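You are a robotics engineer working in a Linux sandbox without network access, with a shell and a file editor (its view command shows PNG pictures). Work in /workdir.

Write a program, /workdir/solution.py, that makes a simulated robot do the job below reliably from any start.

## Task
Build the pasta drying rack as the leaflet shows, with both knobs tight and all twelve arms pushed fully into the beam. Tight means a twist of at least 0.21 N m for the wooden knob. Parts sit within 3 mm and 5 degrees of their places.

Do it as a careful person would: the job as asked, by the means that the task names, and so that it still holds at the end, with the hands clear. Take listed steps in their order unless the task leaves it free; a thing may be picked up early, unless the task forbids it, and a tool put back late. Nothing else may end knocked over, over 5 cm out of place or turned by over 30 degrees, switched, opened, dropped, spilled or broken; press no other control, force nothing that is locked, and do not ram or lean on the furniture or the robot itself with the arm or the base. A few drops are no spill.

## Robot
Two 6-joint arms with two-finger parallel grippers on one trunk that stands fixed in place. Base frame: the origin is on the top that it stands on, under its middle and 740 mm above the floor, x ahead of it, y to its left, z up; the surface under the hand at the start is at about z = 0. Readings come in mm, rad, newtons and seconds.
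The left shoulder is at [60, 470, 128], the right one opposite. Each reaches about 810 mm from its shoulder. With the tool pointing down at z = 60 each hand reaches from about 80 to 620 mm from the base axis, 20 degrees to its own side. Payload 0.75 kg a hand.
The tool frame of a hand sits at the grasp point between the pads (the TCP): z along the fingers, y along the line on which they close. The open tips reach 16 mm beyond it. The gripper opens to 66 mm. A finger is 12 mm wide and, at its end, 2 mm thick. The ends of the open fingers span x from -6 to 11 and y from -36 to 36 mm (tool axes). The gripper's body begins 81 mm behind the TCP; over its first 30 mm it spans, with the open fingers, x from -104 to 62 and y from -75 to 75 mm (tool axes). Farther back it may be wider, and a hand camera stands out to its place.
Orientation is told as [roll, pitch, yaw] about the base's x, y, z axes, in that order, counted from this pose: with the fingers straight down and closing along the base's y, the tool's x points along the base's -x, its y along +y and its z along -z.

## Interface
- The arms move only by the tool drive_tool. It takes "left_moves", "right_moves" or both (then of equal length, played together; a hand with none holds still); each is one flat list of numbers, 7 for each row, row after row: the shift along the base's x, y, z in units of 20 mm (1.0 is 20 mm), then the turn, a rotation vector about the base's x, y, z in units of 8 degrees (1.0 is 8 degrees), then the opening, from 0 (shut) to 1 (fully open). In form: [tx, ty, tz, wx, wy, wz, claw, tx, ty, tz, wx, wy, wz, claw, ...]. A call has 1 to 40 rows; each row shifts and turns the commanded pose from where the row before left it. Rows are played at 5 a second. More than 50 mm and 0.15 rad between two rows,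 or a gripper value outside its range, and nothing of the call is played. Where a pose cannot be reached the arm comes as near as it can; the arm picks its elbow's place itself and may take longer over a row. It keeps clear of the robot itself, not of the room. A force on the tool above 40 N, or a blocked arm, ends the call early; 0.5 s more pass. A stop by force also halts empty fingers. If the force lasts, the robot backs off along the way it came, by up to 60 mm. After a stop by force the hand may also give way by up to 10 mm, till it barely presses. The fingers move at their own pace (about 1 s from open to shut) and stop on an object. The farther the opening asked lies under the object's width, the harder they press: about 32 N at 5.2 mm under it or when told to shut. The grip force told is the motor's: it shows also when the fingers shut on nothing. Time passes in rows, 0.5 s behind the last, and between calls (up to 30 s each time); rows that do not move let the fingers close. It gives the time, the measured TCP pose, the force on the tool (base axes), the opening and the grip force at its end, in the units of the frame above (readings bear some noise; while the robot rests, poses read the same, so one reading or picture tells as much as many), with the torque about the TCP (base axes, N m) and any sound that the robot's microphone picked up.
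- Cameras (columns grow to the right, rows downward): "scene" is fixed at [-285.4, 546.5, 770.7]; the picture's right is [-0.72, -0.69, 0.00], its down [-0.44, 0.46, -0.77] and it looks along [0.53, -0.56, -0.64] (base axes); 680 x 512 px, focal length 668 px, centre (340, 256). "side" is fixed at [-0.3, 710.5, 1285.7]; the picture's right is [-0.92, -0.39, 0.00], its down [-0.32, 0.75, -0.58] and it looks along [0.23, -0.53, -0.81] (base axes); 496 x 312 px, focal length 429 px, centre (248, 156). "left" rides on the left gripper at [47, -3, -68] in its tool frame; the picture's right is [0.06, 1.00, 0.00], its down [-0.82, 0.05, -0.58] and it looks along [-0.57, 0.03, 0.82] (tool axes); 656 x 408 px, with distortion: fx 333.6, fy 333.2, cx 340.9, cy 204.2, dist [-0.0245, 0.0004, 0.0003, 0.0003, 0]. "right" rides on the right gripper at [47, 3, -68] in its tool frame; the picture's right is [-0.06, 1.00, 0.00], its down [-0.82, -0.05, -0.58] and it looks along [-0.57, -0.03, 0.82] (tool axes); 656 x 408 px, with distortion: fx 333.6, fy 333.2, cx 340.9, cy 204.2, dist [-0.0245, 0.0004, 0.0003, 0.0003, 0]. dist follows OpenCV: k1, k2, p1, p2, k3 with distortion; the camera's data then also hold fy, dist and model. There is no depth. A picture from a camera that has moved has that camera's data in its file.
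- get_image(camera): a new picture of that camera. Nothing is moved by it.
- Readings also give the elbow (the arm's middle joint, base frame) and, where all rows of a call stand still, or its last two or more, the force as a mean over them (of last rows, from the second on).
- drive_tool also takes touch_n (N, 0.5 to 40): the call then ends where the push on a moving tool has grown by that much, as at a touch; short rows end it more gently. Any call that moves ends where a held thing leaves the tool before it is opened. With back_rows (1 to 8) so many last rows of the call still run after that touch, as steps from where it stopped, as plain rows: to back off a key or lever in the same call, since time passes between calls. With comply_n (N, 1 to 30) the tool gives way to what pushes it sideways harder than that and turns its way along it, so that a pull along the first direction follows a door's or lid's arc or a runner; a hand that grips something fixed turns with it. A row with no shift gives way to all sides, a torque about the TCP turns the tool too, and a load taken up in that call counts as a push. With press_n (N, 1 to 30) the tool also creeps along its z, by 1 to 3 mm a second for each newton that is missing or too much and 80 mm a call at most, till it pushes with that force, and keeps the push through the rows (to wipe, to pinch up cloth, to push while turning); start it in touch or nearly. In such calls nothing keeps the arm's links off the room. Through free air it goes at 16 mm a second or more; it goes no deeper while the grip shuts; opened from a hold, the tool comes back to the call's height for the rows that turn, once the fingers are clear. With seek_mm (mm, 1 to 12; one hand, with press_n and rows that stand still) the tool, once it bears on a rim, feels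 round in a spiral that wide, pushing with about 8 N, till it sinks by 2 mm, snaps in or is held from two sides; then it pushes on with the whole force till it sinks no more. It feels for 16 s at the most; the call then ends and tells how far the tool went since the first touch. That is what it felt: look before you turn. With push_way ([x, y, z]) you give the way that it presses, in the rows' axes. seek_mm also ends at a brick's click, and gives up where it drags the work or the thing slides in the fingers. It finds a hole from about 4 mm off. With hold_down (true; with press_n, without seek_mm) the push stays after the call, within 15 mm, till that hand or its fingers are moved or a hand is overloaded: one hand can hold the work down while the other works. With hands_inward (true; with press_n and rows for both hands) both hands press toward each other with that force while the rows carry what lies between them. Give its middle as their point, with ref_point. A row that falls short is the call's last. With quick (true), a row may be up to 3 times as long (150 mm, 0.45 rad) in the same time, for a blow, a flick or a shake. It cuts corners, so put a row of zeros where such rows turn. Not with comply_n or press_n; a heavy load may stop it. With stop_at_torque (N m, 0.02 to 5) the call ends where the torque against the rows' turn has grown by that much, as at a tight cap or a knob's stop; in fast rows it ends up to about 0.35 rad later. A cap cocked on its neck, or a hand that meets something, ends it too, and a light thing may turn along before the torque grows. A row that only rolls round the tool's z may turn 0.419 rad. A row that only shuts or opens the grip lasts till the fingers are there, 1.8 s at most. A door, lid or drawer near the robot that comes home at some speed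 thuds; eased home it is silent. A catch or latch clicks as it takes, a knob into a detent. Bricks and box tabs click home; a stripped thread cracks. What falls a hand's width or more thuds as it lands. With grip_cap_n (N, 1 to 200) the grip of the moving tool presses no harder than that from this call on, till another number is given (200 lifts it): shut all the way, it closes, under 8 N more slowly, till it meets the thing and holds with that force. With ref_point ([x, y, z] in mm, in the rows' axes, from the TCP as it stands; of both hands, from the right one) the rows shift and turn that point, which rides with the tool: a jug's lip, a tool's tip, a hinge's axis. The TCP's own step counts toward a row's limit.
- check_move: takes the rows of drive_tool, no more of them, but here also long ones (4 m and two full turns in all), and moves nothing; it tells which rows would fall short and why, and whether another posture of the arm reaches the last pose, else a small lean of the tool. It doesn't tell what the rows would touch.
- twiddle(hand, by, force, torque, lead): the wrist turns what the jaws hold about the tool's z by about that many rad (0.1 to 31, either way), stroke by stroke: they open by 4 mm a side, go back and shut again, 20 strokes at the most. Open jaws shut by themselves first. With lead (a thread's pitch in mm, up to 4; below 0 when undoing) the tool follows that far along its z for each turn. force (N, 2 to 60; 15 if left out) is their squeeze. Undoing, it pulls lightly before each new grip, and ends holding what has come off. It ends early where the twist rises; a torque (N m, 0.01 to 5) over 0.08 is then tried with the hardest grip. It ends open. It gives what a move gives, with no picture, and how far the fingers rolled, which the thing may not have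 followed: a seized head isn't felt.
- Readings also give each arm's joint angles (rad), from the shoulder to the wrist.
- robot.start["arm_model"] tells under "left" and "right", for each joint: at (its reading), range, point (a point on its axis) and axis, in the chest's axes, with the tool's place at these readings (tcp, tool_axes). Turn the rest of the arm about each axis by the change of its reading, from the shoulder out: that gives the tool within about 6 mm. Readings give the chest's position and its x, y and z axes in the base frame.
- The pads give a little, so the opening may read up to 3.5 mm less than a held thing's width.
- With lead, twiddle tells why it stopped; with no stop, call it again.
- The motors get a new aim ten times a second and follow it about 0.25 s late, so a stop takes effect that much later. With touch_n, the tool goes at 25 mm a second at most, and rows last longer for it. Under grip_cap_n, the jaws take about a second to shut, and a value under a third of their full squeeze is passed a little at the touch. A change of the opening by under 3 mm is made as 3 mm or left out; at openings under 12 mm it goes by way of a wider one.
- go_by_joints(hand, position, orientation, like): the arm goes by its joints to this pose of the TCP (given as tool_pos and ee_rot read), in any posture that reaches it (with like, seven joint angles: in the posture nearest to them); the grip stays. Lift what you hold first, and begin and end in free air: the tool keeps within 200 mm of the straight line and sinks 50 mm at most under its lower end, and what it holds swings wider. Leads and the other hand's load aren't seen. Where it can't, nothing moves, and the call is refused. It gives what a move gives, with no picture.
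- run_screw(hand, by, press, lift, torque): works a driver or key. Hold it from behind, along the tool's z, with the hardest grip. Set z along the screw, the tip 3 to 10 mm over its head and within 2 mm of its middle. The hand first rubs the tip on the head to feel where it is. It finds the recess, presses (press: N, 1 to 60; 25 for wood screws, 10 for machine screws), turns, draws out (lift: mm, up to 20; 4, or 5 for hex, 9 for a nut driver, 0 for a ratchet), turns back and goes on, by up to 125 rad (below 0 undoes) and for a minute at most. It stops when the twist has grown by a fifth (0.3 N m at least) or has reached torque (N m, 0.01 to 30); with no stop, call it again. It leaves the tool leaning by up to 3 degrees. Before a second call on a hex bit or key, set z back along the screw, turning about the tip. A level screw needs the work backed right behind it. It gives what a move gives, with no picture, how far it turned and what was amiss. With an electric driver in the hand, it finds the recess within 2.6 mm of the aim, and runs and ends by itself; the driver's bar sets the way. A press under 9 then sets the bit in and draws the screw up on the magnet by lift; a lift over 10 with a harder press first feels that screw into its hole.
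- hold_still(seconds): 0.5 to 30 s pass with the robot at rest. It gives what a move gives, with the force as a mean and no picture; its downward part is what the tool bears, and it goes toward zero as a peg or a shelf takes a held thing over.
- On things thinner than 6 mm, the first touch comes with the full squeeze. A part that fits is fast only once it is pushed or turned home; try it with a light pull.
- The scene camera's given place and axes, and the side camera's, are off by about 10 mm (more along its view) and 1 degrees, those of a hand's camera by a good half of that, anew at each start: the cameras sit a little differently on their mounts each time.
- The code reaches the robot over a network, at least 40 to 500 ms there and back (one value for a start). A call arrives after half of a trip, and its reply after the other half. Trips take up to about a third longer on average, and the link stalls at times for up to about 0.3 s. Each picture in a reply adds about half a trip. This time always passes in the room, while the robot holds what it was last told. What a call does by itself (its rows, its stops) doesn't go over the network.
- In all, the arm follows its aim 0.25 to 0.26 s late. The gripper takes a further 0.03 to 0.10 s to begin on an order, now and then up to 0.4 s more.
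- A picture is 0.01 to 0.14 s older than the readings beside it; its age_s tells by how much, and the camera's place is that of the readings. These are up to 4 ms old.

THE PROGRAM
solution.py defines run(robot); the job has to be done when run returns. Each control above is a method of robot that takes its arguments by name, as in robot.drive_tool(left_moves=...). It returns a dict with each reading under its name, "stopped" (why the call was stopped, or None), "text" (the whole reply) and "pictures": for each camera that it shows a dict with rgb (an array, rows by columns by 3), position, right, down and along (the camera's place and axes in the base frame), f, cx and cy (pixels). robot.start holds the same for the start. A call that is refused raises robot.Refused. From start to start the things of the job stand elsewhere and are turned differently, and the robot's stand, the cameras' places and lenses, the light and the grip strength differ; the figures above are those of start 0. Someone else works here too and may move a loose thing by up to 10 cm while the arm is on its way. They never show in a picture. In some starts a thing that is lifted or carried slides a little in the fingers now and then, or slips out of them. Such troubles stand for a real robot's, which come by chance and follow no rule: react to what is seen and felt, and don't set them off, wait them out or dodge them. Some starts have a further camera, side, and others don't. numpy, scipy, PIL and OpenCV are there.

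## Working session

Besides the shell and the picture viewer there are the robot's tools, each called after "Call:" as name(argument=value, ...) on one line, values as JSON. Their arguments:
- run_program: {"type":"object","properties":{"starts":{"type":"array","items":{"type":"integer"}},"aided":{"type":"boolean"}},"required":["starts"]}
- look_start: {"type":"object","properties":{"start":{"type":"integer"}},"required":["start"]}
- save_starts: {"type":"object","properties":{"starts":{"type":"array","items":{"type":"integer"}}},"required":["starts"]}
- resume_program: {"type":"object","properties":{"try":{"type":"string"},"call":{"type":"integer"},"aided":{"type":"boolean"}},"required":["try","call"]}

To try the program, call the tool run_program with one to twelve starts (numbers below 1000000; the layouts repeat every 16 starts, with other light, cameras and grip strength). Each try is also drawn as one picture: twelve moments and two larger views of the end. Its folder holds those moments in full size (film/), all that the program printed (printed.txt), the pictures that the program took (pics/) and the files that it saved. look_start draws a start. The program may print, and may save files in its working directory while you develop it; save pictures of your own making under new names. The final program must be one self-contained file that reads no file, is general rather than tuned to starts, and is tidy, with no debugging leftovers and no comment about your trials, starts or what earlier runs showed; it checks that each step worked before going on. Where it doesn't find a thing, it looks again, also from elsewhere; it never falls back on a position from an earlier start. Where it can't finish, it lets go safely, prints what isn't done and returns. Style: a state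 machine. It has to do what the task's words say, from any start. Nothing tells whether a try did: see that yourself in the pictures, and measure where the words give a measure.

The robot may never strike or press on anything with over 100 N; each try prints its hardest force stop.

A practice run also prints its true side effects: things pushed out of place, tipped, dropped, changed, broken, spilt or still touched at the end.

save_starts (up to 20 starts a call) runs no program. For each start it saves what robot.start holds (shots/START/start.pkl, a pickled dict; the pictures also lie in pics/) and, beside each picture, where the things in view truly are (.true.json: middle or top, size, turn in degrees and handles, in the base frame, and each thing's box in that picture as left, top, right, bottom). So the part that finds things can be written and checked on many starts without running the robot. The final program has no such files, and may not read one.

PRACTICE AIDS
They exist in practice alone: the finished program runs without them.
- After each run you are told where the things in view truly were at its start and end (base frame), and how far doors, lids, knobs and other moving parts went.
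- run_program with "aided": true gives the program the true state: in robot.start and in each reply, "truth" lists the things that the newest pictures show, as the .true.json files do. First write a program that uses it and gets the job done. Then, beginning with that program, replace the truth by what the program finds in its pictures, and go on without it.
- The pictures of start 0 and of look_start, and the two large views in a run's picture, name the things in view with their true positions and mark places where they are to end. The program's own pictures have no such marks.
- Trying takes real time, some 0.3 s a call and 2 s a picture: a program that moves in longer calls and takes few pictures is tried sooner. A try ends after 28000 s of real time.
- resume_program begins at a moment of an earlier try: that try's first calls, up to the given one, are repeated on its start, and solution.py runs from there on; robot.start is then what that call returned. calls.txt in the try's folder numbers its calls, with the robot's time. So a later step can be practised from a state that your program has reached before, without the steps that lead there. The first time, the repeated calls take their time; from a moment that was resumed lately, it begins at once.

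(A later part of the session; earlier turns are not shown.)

```bash
cd /workdir; wc -l src/*.py; cat src/a_geometry.py src/b_shapes.py
```

```text
   96 src/a_geometry.py
  146 src/b_shapes.py
  245 src/c_match.py
   53 src/d_arm.py
  124 src/e_belief.py
  153 src/f_hand.py
  164 src/g_room.py
  262 src/h_sight.py
  108 src/i_motion.py
  273 src/j_plan.py
  200 src/k_skills.py
  170 src/l_job.py
 1994 total
import cv2
import numpy as np
from scipy.spatial.transform import Rotation


# ---------------------------------------------------------------- geometry

EX, EY, EZ = np.eye(3)
DEG = np.pi / 180
norm = np.linalg.norm


def rx(a):
    c, s = np.cos(a), np.sin(a)
    return np.array([[1, 0, 0], [0, c, -s], [0, s, c]])


def ry(a):
    c, s = np.cos(a), np.sin(a)
    return np.array([[c, 0, s], [0, 1, 0], [-s, 0, c]])


def rz(a):
    c, s = np.cos(a), np.sin(a)
    return np.array([[c, -s, 0], [s, c, 0], [0, 0, 1]])


def rvec(R):
    axis = 0.5 * np.array([R[2, 1] - R[1, 2], R[0, 2] - R[2, 0], R[1, 0] - R[0, 1]])
    s, c = np.sqrt(axis @ axis), 0.5 * (R[0, 0] + R[1, 1] + R[2, 2] - 1)
    if c < -0.99:
        return Rotation.from_matrix(R).as_rotvec()
    return axis if s < 1e-9 else axis * (np.arctan2(s, c) / s)


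def rmat(v):
    return cv2.Rodrigues(np.array(v, float))[0]


def skew(v):
    return np.array([[0, -v[2], v[1]], [v[2], 0, -v[0]], [-v[1], v[0], 0]])


def unit(v):
    return np.asarray(v, float) / max(norm(v), 1e-9)


def wrap(a, period=2 * np.pi):
    return (a + period / 2) % period - period / 2


def pose(R=None, p=(0, 0, 0)):
    T = np.eye(4)
    if R is not None:
        T[:3, :3] = R
    T[:3, 3] = p
    return T


def shift(x=0.0, y=0.0, z=0.0):
    return pose(None, (x, y, z))


def inv(T):
    return pose(T[:3, :3].T, -T[:3, :3].T @ T[:3, 3])


def apply(T, points):
    return np.asarray(points, float) @ T[:3, :3].T + T[:3, 3]


def step(xi):
    """The pose change that a six-vector (shift, rotation vector) stands for."""
    return pose(rmat(xi[3:]), xi[:3])


def between(A, B):
    """The six-vector, in the axes of pose A, that leads from A to B."""
    return np.concatenate([A[:3, :3].T @ (B[:3, 3] - A[:3, 3]), rvec(A[:3, :3].T @ B[:3, :3])])


def adjoint(T):
    """Carries small six-vectors from the axes of T to those that T is given in."""
    A = np.zeros((6, 6))
    A[:3, :3] = A[3:, 3:] = T[:3, :3]
    A[:3, 3:] = skew(T[:3, 3]) @ T[:3, :3]
    return A


def spread(mm, degrees):
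    """A pose covariance from standard deviations."""
    return np.diag(np.concatenate([np.ones(3) * mm, np.ones(3) * degrees * DEG]) ** 2)


def heading(T):
    return np.arctan2(T[1, 0], T[0, 0])
from a_geometry import *  # dev


# ---------------------------------------------------------------- the parts' shapes

class Shape:
    """Edges to look for, and solids that hide things, in a part's own axes."""

    def __init__(self):
        self.lines = []   # from, to, the normals of the two faces, the way to the darker side
        self.rings = []   # centre, outward axis, radius, the slopes of the two faces, whether it rims a dark hole
        self.cones = []   # from, to, the radius at either
        self.rods = []    # from, to, radius
        self.boxes = []   # low corner, high corner

    def line(self, a, b, n1, n2, dark=(0, 0, 0)):
        self.lines.append(np.array([a, b, n1, n2, dark], float))

    def box(self, low, high):
        self.boxes.append(np.array([low, high], float))

    def prism(self, outline, half):
        """Edges of a counter-clockwise (x, z) outline drawn out along y."""
        points = [np.array([x, 0, z], float) for x, z in outline]
        sides = list(zip(points, points[1:] + points[:1]))
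        normals = [unit(np.cross(EY, b - a)) for a, b in sides]
        for i, (a, b) in enumerate(sides):
            self.line(a - half * EY, a + half * EY, normals[i], normals[i - 1])
            for s in (-1, 1):
                self.line(a + s * half * EY, b + s * half * EY, normals[i], s * EY)

    def block(self, x0, x1, half, z0, z1):
        self.prism([(x0, z0), (x1, z0), (x1, z1), (x0, z1)], half)
        self.box((x0, -half, z0), (x1, half, z1))

    def ring(self, centre, axis, radius, slopes=(0, 90), hole=False):
        self.rings.append((np.array(centre, float), np.array(axis, float), radius, np.multiply(slopes, DEG), hole))

    def rod(self, a, b, radius, bevel):
        a, b = np.array(a, float), np.array(b, float)
        self.rods.append((a, b, radius))
        self.cones.append((a, b, radius, radius))
        self.ring(a, unit(a - b), radius - bevel)
        self.ring(b, unit(b - a), radius - bevel)

    def balls(self):
        """Rows of x, y, z and radius that roughly fill the shape."""
        out = []
        for low, high in self.boxes:
            radius = min(high - low) / 2
            counts = np.ceil((high - low - 2 * radius) / (1.6 * radius) - 0.01).astype(int) + 1
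            grid = np.meshgrid(*[np.linspace(a + radius, b - radius, n) for a, b, n in zip(low, high, counts)])
            out += [(*p, 1.25 * radius) for p in np.reshape(grid, (3, -1)).T]
        for a, b, radius in self.rods:
            inset = min(radius, norm(b - a) / 2) * unit(b - a)
            out += [(*p, 1.2 * radius) for p in np.linspace(a + inset, b - inset, int(norm(b - a) / 14) + 1)]
        return np.array(out)


# Long parts lie along their own x. Outer sizes are those that show, a little inside the rounded edges.
SLOT_X, POST_X = 105.0, 46.0
ARM_XS = (-115.0, -69.0, -23.0, 23.0, 69.0, 115.0)
TENON, STUD = 22.0, 40.0


def base_shape():
    s = Shape()
    a, b, end, m = SLOT_X - 15.35, SLOT_X + 15.2, 134.2, 10.05
    s.prism([(-end, -14.3), (end, -14.3), (end, 15), (b, 15), (b, 0.4), (a, 0.4), (a, 15),
             (-a, 15), (-a, 0.4), (-b, 0.4), (-b, 15), (-end, 15)], 34.7)
    for x0, x1, top in ((-end, end, 0.4), (-a, a, 15), (b, end, 15), (-end, -b, 15)):
        s.box((x0, -34.7, -14.3), (x1, 34.7, top))
    for x in (-POST_X, POST_X):
        for out in (EX, EY, -EX, -EY):
            middle, along = np.array([x, 0, 15]) + m * out, np.cross(EZ, out)
            s.line(middle - m * along, middle + m * along, EZ, EZ, -out)
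    return s


def foot_shape():
    s = Shape()
    n, end, low, high = 35.4, 79.7, -14.3, 14.7
    s.prism([(-end, low), (-n, low), (-n, -0.6), (n, -0.6), (n, low), (end, low), (end, high), (-end, high)], 14.55)
    for x0, x1, bottom in ((-end, end, -0.6), (-end, -n, low), (n, end, low)):
        s.box((x0, -14.55, bottom), (x1, 14.55, high))
    return s


def post_shape():
    s = Shape()
    s.block(-99.7, 99.7, 14.7, -14.7, 14.7)
    s.block(-100 - TENON, -99.7, 9.85, -9.85, 9.85)
    s.rod((99.7, 0, 0), (99.7 + STUD, 0, 0), 3.8, 0.7)
    return s


def beam_shape():
    s = Shape()
    s.block(-134.7, 134.7, 19.45, -12.7, 12.4)
    for side in (-1, 1):
        for x in (-POST_X, POST_X):
            s.ring((x, 0, 12.9 * side), side * EZ, 4.35, hole=True)
        for x in ARM_XS:
            s.ring((x, 20.2 * side, 0), side * EY, 4.95, hole=True)
    return s


def knob_shape():
    s = Shape()
    s.rods.append((-11 * EZ, 11 * EZ, 14.0))
    s.cones += [(-11 * EZ, 9.5 * EZ, 14.0, 14.0), (11.5 * EZ, 16.8 * EZ, 13.2, 7.0)]
    s.ring(-11 * EZ, -EZ, 13.9)
    for z, radius, slopes in ((9.5, 14.0, (0, 22)), (11.5, 13.2, (22, 49)), (16.8, 7.0, (49, 90))):
        s.ring(z * EZ, EZ, radius, slopes)
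    return s


def arm_shape():
    s = Shape()
    s.rod((-75, 0, 0), (75, 0, 0), 4.9, 0.4)
    return s


def leaflet_shape():
    """The sheet, leaning back from its lower edge."""
    s = Shape()
    half, top = 210 * EY, np.array([148.5, 0, 257])
    front = unit(np.cross(top, EY))
    for a, b, dark in ((-half, half, -top), (half, half + top, EY), (-half, top - half, -EY), (top - half, top + half, top)):
        s.line(a + 2 * EZ, b + 2 * EZ, front, front, dark)
    return s


def finger_shape(gap):
    """The straight edges that the fingers show to their own camera, in tool axes."""
    s = Shape()
    for side in (-1, 1):
        for a, b, dark in (((8.78, 1.85, 15.4), (16.99, 20.39, -26.1), (0, -side, -1)),
                           ((0.0, -0.05, 15.85), (7.8, -0.05, 15.85), (0, side, 0)),
                           ((-1.36, -0.06, 15.4), (-19.12, 4.93, -33.1), (0, side, 0))):
            s.line(*[(x, side * (gap / 2 + y), z) for x, y, z in (a, b)], EX, EX, dark)
    return s


SHAPES = {'base': base_shape(), 'foot': foot_shape(), 'post': post_shape(), 'beam': beam_shape(),
          'knob': knob_shape(), 'arm': arm_shape(), 'leaflet': leaflet_shape()}
```

```bash
cd /workdir; cat src/c_match.py src/d_arm.py src/e_belief.py
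```

```text
from b_shapes import *  # dev


# ---------------------------------------------------------------- fitting shapes to pictures

class View:
    """A picture freed of lens distortion, with maps of its edges."""

    BINS = 8

    def __init__(self, picture):
        self.f = float(picture['f'])
        self.centre = np.array([picture['cx'], picture['cy']], float) - 0.5
        rgb = np.ascontiguousarray(picture['rgb'], dtype=np.uint8)
        self.h, self.w = rgb.shape[:2]
        if picture.get('dist') is not None:
            ideal = np.array([[self.f, 0, self.centre[0]], [0, self.f, self.centre[1]], [0, 0, 1]])
            real = ideal.copy()
            real[1, 1] = picture.get('fy', self.f)
            maps = cv2.initUndistortRectifyMap(real, np.array(picture['dist'], float), None, ideal,
                                               (self.w, self.h), cv2.CV_32FC1)
            rgb = cv2.remap(rgb, *maps, cv2.INTER_CUBIC, borderMode=cv2.BORDER_REPLICATE)
        self.rgb = rgb
        self.given = pose(Rotation.from_matrix(
            np.array([picture['right'], picture['down'], picture['along']], float).T).as_matrix(), picture['position'])
        self.smooth = cv2.GaussianBlur(rgb.astype(np.float32), (0, 0), 0.7)
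        self.floor = 0.2 * float(np.percentile(self.smooth[::4, ::4], 80)) + 2
        self.hidden = np.zeros((self.h, self.w), bool)
        self.maps = {}

    def project(self, points):
        return points[..., :2] / np.maximum(points[..., 2:], 1.0) * self.f + self.centre

    def rays(self, pixels):
        pixels = np.asarray(pixels, float)
        return np.concatenate([(pixels - self.centre) / self.f, np.ones(pixels.shape[:-1] + (1,))], -1)

    def shows(self, pixels, border=4):
        u, v = np.round(pixels).astype(int).T
        inside = (u >= border) & (u < self.w - border) & (v >= border) & (v < self.h - border)
        return inside & ~self.hidden[np.clip(v, 0, self.h - 1), np.clip(u, 0, self.w - 1)]

    def colours(self, pixels):
        flat = pixels.reshape(len(pixels), -1, 2).astype(np.float32)
        found = cv2.remap(self.smooth, flat, None, cv2.INTER_CUBIC, borderMode=cv2.BORDER_REPLICATE)
        return found.reshape(pixels.shape[:-1] + (3,))

    def edge_map(self, reach):
        """For each edge direction, how strong an edge lies within about `reach` pixels."""
        if not self.maps:
            tone = np.log(cv2.GaussianBlur(self.smooth, (0, 0), 0.8) + self.floor)
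            gx, gy = (cv2.Sobel(tone, cv2.CV_32F, *d, scale=1 / 8) for d in ((1, 0), (0, 1)))
            xx, yy, xy = (gx * gx).mean(2), (gy * gy).mean(2), (gx * gy).mean(2)
            power = np.hypot(xx - yy, 2 * xy) + 1e-12
            strength = power / (power + 0.02 ** 2) * np.sqrt(power / cv2.dilate(power, np.ones((3, 3))))
            strength[self.hidden] = 0
            cos2, sin2 = (xx - yy) / power, 2 * xy / power
            self.maps[0] = [(strength * np.maximum(cos2 * np.cos(a) + sin2 * np.sin(a), 0) ** 4).astype(np.float32)
                            for a in np.arange(self.BINS) * 2 * np.pi / self.BINS]
        if reach not in self.maps:
            kernel = np.ones((reach // 2 * 2 + 1,) * 2)
            stack = np.array([cv2.GaussianBlur(cv2.dilate(m, kernel), (0, 0), 0.5 * reach) for m in self.maps[0]])
            stack[:, self.hidden] = stack[:, [0, -1], :] = stack[:, :, [0, -1]] = 0.3
            self.maps[reach] = stack
        return self.maps[reach]

    def edges_near(self, pixels, normals, polarity, reach):
        """Offsets along the normals, and strengths, of the edges that cross them."""
        offsets = np.arange(-reach - 1, reach + 1.01, 0.5)
        tangents = normals[:, ::-1] * [1, -1]
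        grid = (pixels[:, None, None] + offsets[None, :, None, None] * normals[:, None, None]
                + np.array([-1.4, 0, 1.4])[None, None, :, None] * tangents[:, None, None])
        profile = self.colours(grid).mean(2)
        slope = profile[:, 2:] - profile[:, :-2]
        size = np.sqrt((slope ** 2).mean(2))
        size[slope.sum(2) * polarity[:, None] > 0] = 0
        before, here, after = size[:, :-2], size[:, 1:-1], size[:, 2:]
        place = offsets[2:-2] + 0.25 * (after - before) / np.maximum(2 * here - before - after, 1e-6)
        contrast = ((slope[:, 1:-1] / (profile[:, 2:-2] + self.floor)) ** 2).mean(2)
        peak = (here > before) & (here >= after)
        return np.where(peak, place, 99.0), peak * contrast / (contrast + 0.025 ** 2)


def blocked(shape, eye, points, slack=0.6):
    """Whether the shape's solids stand between the eye and each point (all in the shape's axes)."""
    rays = points - eye
    rays[np.abs(rays) < 1e-9] = 1e-9
    out = np.zeros(len(points), bool)
    for low, high in shape.boxes:
        t0, t1 = (low + slack - eye) / rays, (high - slack - eye) / rays
        enter, leave = np.minimum(t0, t1).max(1), np.maximum(t0, t1).min(1)
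        out |= (enter < leave) & (enter < 1) & (leave > 0)
    for a, b, radius in shape.rods:
        axis = unit(b - a)
        along, start = rays @ axis + 1e-9, (eye - a) @ axis
        across, offset = rays - along[:, None] * axis, eye - a - start * axis
        qa, qb = (across ** 2).sum(1) + 1e-9, across @ offset
        root = np.sqrt(np.maximum(qb ** 2 - qa * (offset @ offset - (radius - slack) ** 2), 0))
        t0, t1 = (slack - start) / along, (norm(b - a) - slack - start) / along
        enter = np.maximum((-qb - root) / qa, np.minimum(t0, t1))
        leave = np.minimum((-qb + root) / qa, np.maximum(t0, t1))
        out |= (enter < leave) & (enter < 1) & (leave > 0)
    return out


def outline_points(shape, eye, f, spacing=4.0):
    """Points on the edges that face the eye: places, tangents, dark sides and edge numbers."""
    groups = []

    def straight(a, b, dark):
        ra, rb = norm(a - eye), norm(b - eye)
        count = min(int(norm((a - eye) / ra - (b - eye) / rb) * f / spacing), 70)
        if count >= 1:
            t = (np.arange(count) + 1) / (count + 1)
            t = t * ra / (t * ra + (1 - t) * rb)
            groups.append((a + t[:, None] * (b - a), np.tile(unit(b - a), (count, 1)), np.tile(dark, (count, 1))))

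    for a, b, n1, n2, dark in shape.lines:
        if max(n1 @ (eye - a), n2 @ (eye - a)) >= 0:
            straight(a, b, dark)
    for a, b, ra, rb in shape.cones:
        axis = unit(b - a)
        height = (eye - a) @ axis
        toward = eye - a - height * axis
        lean = (ra + (rb - ra) * height / norm(b - a)) / max(norm(toward), 1e-6)
        if abs(lean) < 1:
            for s in (-1, 1):
                out = lean * unit(toward) + s * np.sqrt(1 - lean ** 2) * skew(axis) @ unit(toward)
                straight(a + ra * out, b + rb * out, np.zeros(3))
    for centre, axis, radius, slopes, hole in shape.rings:
        if hole and axis @ unit(eye - centre) < 0.2:
            continue
        count = int(np.clip(2 * np.pi * radius * f / norm(eye - centre) / 3, 8, 48))
        angle = np.arange(count) * 2 * np.pi / count
        u = unit(skew(axis) @ [0.6, 0.5, 0.62])
        out = np.outer(np.cos(angle), u) + np.outer(np.sin(angle), skew(axis) @ u)
        one, two = (np.cos(s) * (out @ (eye - centre) - radius) + np.sin(s) * axis @ (eye - centre) > 0 for s in slopes)
        out = out[one | two if slopes[1] - slopes[0] > 1 else one ^ two]   # a blunt edge shows only in the outline
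        groups.append((centre + radius * out, out @ skew(axis).T, -out * hole))
    if not groups:
        return np.zeros((0, 3)), np.zeros((0, 3)), np.zeros((0, 3)), np.zeros(0, int)
    points, tangents, dark = (np.concatenate(part) for part in zip(*groups))
    return points, tangents, dark, np.repeat(np.arange(len(groups)), [len(g[0]) for g in groups])


class Outline:
    """The visible edge points of a shape at pose T in a camera's axes, and how they move with T."""

    def __init__(self, view, shape, T, others=()):
        eye = inv(T)[:3, 3]
        points, tangents, dark, edge = outline_points(shape, eye, view.f)
        seen = apply(T, points)
        keep = (seen[:, 2] > 25) & view.shows(view.project(seen)) & ~blocked(shape, eye, points)
        for other, back in others:
            keep[keep] = ~blocked(other, back[:3, 3], apply(back, seen[keep]), 0.2)
        self.points, self.edge, seen = points[keep], edge[keep], seen[keep]
        self.count = len(seen)
        self.pixels = view.project(seen)
        self.bias = np.hypot(0.22, 0.13 * view.f / seen[:, 2])   # pixels by which a whole edge may show amiss
        lens = np.zeros((self.count, 2, 3))
        lens[:, 0, 0] = lens[:, 1, 1] = view.f / seen[:, 2]
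        lens[:, :, 2] = -view.f * seen[:, :2] / seen[:, 2:] ** 2
        lens = lens @ T[:3, :3]
        self.motion = np.concatenate([lens, np.cross(self.points[:, None], lens)], 2)
        along = np.einsum('nij,nj->ni', lens, tangents[keep])
        self.normals = along[:, ::-1] * [-1, 1] / np.maximum(norm(along, axis=1, keepdims=True), 1e-9)
        self.polarity = np.sign(np.einsum('ni,nij,nj->n', self.normals, lens, dark[keep]))
        self.jacobian = np.einsum('ni,nij->nj', self.normals, self.motion)


class Fit:
    """A fitted pose T, with the measurement `rows @ xi = values` about it."""

    def __init__(self, T, rows=None, values=None, count=0, support=0.0, score=-np.inf):
        self.T, self.rows, self.values = T, rows, values
        self.count, self.support, self.score = count, support, score


def root(covariance):
    values, vectors = np.linalg.eigh(covariance)
    return vectors * np.sqrt(np.maximum(values, 1e-14))


def search(view, shape, T, covariance, others, rng, keep=3):
    """The best distinct poses of an annealed random search within the covariance."""
    outline = Outline(view, shape, T, others)
    if outline.count < 8:
        return []
    pick = rng.permutation(outline.count)[:220]
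    scale = root(covariance)
    motion = (outline.motion[pick] @ scale).reshape(-1, 6)
    _, sizes, axes = np.linalg.svd(motion / np.sqrt(len(pick)), full_matrices=False)
    if sizes[0] < 1.0:
        return []
    scale, motion = scale @ axes.T, (motion @ axes.T).astype(np.float32)
    normals = outline.normals[pick]
    bins = np.round(np.arctan2(normals[:, 1], normals[:, 0]) / np.pi * View.BINS).astype(int) % View.BINS
    origin = (outline.pixels[pick] + 0.5).astype(np.float32)
    tries = rng.normal(size=(3000 if sizes[0] > 8 else 800, 6)) * np.where(sizes > 1, 1.3, 0.5)
    for reach in [r for r in (12, 6, 6, 3, 3, 1, 1) if r <= max(sizes[0], 3)]:
        pixels = (origin + (tries.astype(np.float32) @ motion.T).reshape(len(tries), -1, 2)).astype(np.int32)
        votes = view.edge_map(reach)[bins, np.clip(pixels[..., 1], 0, view.h - 1),
                                     np.clip(pixels[..., 0], 0, view.w - 1)].mean(1)
        ranked = tries[np.argsort(0.004 * (tries ** 2).sum(1) - votes)[:300]]
        best = []
        while len(ranked) and len(best) < 10:
            best.append(ranked[0])
            ranked = ranked[norm((ranked - ranked[0]) * sizes, axis=1) > max(reach, 3)]
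        jitter = rng.normal(size=(len(best), 70, 6)) * np.minimum(0.5 * reach / sizes, 0.5)
        jitter[:, 0] = 0
        tries = (np.array(best)[:, None] + jitter).reshape(-1, 6)
    return [T @ step(scale @ z) for z in best[:keep]]


def refine(view, shape, start, expected, covariance, others):
    """Draws the shape's edges onto the picture's, from a pose within a few pixels."""
    T, pull = start, np.linalg.inv(covariance)
    for reach, widths in ((7, (3.0, 2.2, 1.6)), (4, (1.5, 1.1, 0.9)), (3, (0.8, 0.7, 0.7))):
        outline = Outline(view, shape, T, others)
        if outline.count < 8:
            return Fit(T)
        places, strengths = view.edges_near(outline.pixels, outline.normals, outline.polarity, reach)
        J, xi, prior = outline.jacobian, np.zeros(6), between(T, expected)
        for width in widths:
            votes = strengths ** 2 * np.exp(-0.5 * ((places - (J @ xi)[:, None]) / width) ** 2)
            total = votes.sum(1)
            aim, trust = (votes * places).sum(1) / (total + 1e-12), total / (total + 0.1)
            shared = np.bincount(outline.edge, trust)[outline.edge]
            weight = trust / (0.45 ** 2 + outline.bias ** 2 * shared)
            xi = np.linalg.solve(J.T @ (weight[:, None] * J) + pull, J.T @ (weight * aim) + pull @ prior)
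        T = T @ step(xi)
    hit = (strengths * np.exp(-0.5 * (places - (J @ xi)[:, None]) ** 2 / (0.9 + 2 * outline.bias[:, None] ** 2))).max(1)
    support = float(np.minimum(hit / 0.5, 1).mean())
    off = between(expected, T)
    fit = Fit(T, np.sqrt(weight)[:, None] * J, np.sqrt(weight) * (aim - J @ xi), outline.count, support,
              (support + hit.mean() - 0.6) * outline.count / (outline.count + 25) - 0.006 * off @ pull @ off)
    fit.outline, fit.residual, fit.trust, fit.hit = outline, aim - J @ xi, trust, hit  # dev
    return fit


def match(view, shape, expected, covariance, others=()):
    """The pose of a shape in a camera's axes that suits both the picture and the expectation."""
    starts = search(view, shape, expected, covariance, others, np.random.default_rng(0))
    fits = [refine(view, shape, start, expected, covariance, others) for start in starts + [expected]]
    return max(fits, key=lambda fit: fit.score)
from c_match import *  # dev


# ---------------------------------------------------------------- an arm's kinematics, from its shoulder

AXES = np.array([EZ, EY, EY, EX, EY, EX])
CROSS = np.array([skew(axis) for axis in AXES])
OFFSETS = np.array([(0, 0, 0), (0, 0, 0), (59.55, 0, 300), (300, 0, 0), (0, 0, 0), (0, 0, 0)])
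FLANGE = pose(ry(np.pi / 2), (199.7, 0, 0))
LOW = np.array([-2.9, -1.6, 0.52, -2.9, 0.25, -2.9])
HIGH = np.array([2.9, 1.17, 2.95, 2.9, 2.14, 2.9])


def links(q):
    """The poses of the six links, for one posture or a stack of them."""
    angle = (np.asarray(q) - [0, 0, np.pi / 2, 0, 0, 0])[..., None, None]
    T = np.zeros(angle.shape[:-2] + (4, 4))
    T[..., :3, :3] = np.eye(3) + np.sin(angle) * CROSS + (1 - np.cos(angle)) * (CROSS @ CROSS)
    T[..., :3, 3], T[..., 3, 3] = OFFSETS, 1
    for j in range(1, 6):
        T[..., j, :, :] = T[..., j - 1, :, :] @ T[..., j, :, :]
    return T


def fk(q):
    return links(q)[..., 5, :, :] @ FLANGE


def ik(T):
    """The elbow-up posture with the wrist bent forward, for one tool pose or a stack of them."""
    x, y, z = np.moveaxis(T[..., :3, 3] - FLANGE[0, 3] * T[..., :3, 2], -1, 0)
    upper, fore, crank = norm(OFFSETS[2]), norm(OFFSETS[3]), np.arctan2(OFFSETS[2, 0], OFFSETS[2, 2])
    bend = np.arccos(np.clip((x * x + y * y + z * z - upper ** 2 - fore ** 2) / (2 * upper * fore), -1, 1))
    lean = np.arctan2(np.hypot(x, y), z) - np.arctan2(fore * np.sin(bend), upper + fore * np.cos(bend))
    q = np.stack([np.arctan2(y, x), lean - crank, bend + crank] + [0 * x] * 3, -1)
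    M = np.swapaxes(links(q)[..., 2, :3, :3], -1, -2) @ T[..., :3, :3] @ FLANGE[:3, :3].T
    q[..., 3] = np.arctan2(M[..., 1, 0], -M[..., 2, 0])
    q[..., 4] = np.arccos(np.clip(M[..., 0, 0], -1, 1))
    q[..., 5] = np.arctan2(M[..., 0, 1], M[..., 0, 2])
    return q


def leeway(q):
    """How far the joint nearest to the end of its range is from there."""
    return np.minimum(q - LOW, HIGH - q).min(-1)


def jacobian(q):
    """How the tool moves, in its own axes, with each joint."""
    L = links(q)
    tool = L[5] @ FLANGE
    axes = np.einsum('jab,jb->ja', L[:, :3, :3], AXES)
    return np.concatenate([np.cross(axes, tool[:3, 3] - L[:, :3, 3]) @ tool[:3, :3], axes @ tool[:3, :3]], 1).T
from d_arm import *  # dev


# ---------------------------------------------------------------- what is known of where things are

class Node:
    """An estimated pose, given in the axes of its parent (or of the base frame)."""

    def __init__(self, T, parent=None):
        self.T, self.parent, self.index = T, parent, None

    def motion(self):
        return np.eye(6)

    def nudge(self, xi):
        self.T = self.T @ step(xi)

    @property
    def world(self):
        return self.T if self.parent is None else self.parent.world @ self.T

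    @property
    def place(self):
        return self.world[:3, 3]


class Linkage(Node):
    """An arm from shoulder to tool. What is estimated is how far its joint readings are off."""

    def __init__(self, parent):
        super().__init__(np.eye(4), parent)
        self.q, self.offsets = np.zeros(6), np.zeros(6)

    def read(self, q):
        self.q, self.T = q, fk(q + self.offsets)

    def motion(self):
        return jacobian(self.q + self.offsets)

    def nudge(self, xi):
        self.offsets = self.offsets + xi
        self.read(self.q)


class Belief:
    """One Kalman filter over a tree of poses: arms, cameras and parts."""

    def __init__(self):
        self.nodes, self.P = [], np.zeros((0, 0))

    def add(self, node, covariance):
        node.index = slice(len(self.P), len(self.P) + 6)
        self.nodes.append(node)
        self.P = np.pad(self.P, (0, 6))
        self.loosen(node, covariance)
        return node

    def loosen(self, node, covariance):
        self.P[node.index, node.index] += covariance

    def fade(self, node, keep, covariance):
        """Forgets part of what is known of a node, towards the given covariance."""
        self.P[node.index] *= keep
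        self.P[:, node.index] *= keep
        self.loosen(node, (1 - keep ** 2) * covariance)

    def reset(self, node, T, covariance, parent=None):
        node.T, node.parent = T, parent
        self.fade(node, 0.0, covariance)

    def locate(self, node):
        """A node's pose in the base frame, and how it moves with the state."""
        if node is None:
            return np.eye(4), np.zeros((6, len(self.P)))
        T, J = self.locate(node.parent)
        J = adjoint(inv(node.T)) @ J
        J[:, node.index] += node.motion()
        return T @ node.T, J

    def relative(self, origin, node):
        (A, JA), (B, JB) = self.locate(origin), self.locate(node)
        T = inv(A) @ B
        return T, JB - adjoint(inv(T)) @ JA

    def predict(self, origin, node):
        T, J = self.relative(origin, node)
        return T, J @ self.P @ J.T

    def attach(self, node, parent):
        """From now on the node rides with another parent."""
        T, J = self.relative(parent, node)
        node.T, node.parent = pose(rmat(rvec(T[:3, :3])), T[:3, 3]), parent
        self.P[node.index] = J @ self.P
        self.P[:, node.index] = self.P @ J.T

    def innovation(self, origin, node, fit, noise):
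        T, J = self.relative(origin, node)
        axes, rows = np.linalg.qr(fit.rows)
        H = rows @ J
        return H, axes.T @ fit.values - rows @ between(fit.T, T), np.eye(len(H)) + rows @ noise @ rows.T + H @ self.P @ H.T

    def surprise(self, origin, node, fit, noise):
        """The squared Mahalanobis distance of a measurement from what is expected."""
        _, miss, S = self.innovation(origin, node, fit, noise)
        return float(miss @ np.linalg.solve(S, miss))

    def measure(self, origin, node, fit, noise):
        H, miss, S = self.innovation(origin, node, fit, noise)
        gain = np.linalg.solve(S, H @ self.P).T
        change = gain @ miss
        self.P -= gain @ S @ gain.T
        self.P = (self.P + self.P.T) / 2 + np.diag((0.03 * change) ** 2)   # room for the error of linearising
        for each in self.nodes:
            each.nudge(change[each.index])

    def tell(self, origin, node, T, covariance):
        """Takes in that the node is at pose T from the origin."""
        self.measure(origin, node, Fit(T, np.linalg.inv(root(covariance)), np.zeros(6)), np.zeros((6, 6)))


def turned(covariance, R):
    """A pose covariance given in outer axes, in those of a thing whose orientation is R."""
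    A = adjoint(pose(R.T))
    return A @ covariance @ A.T
```

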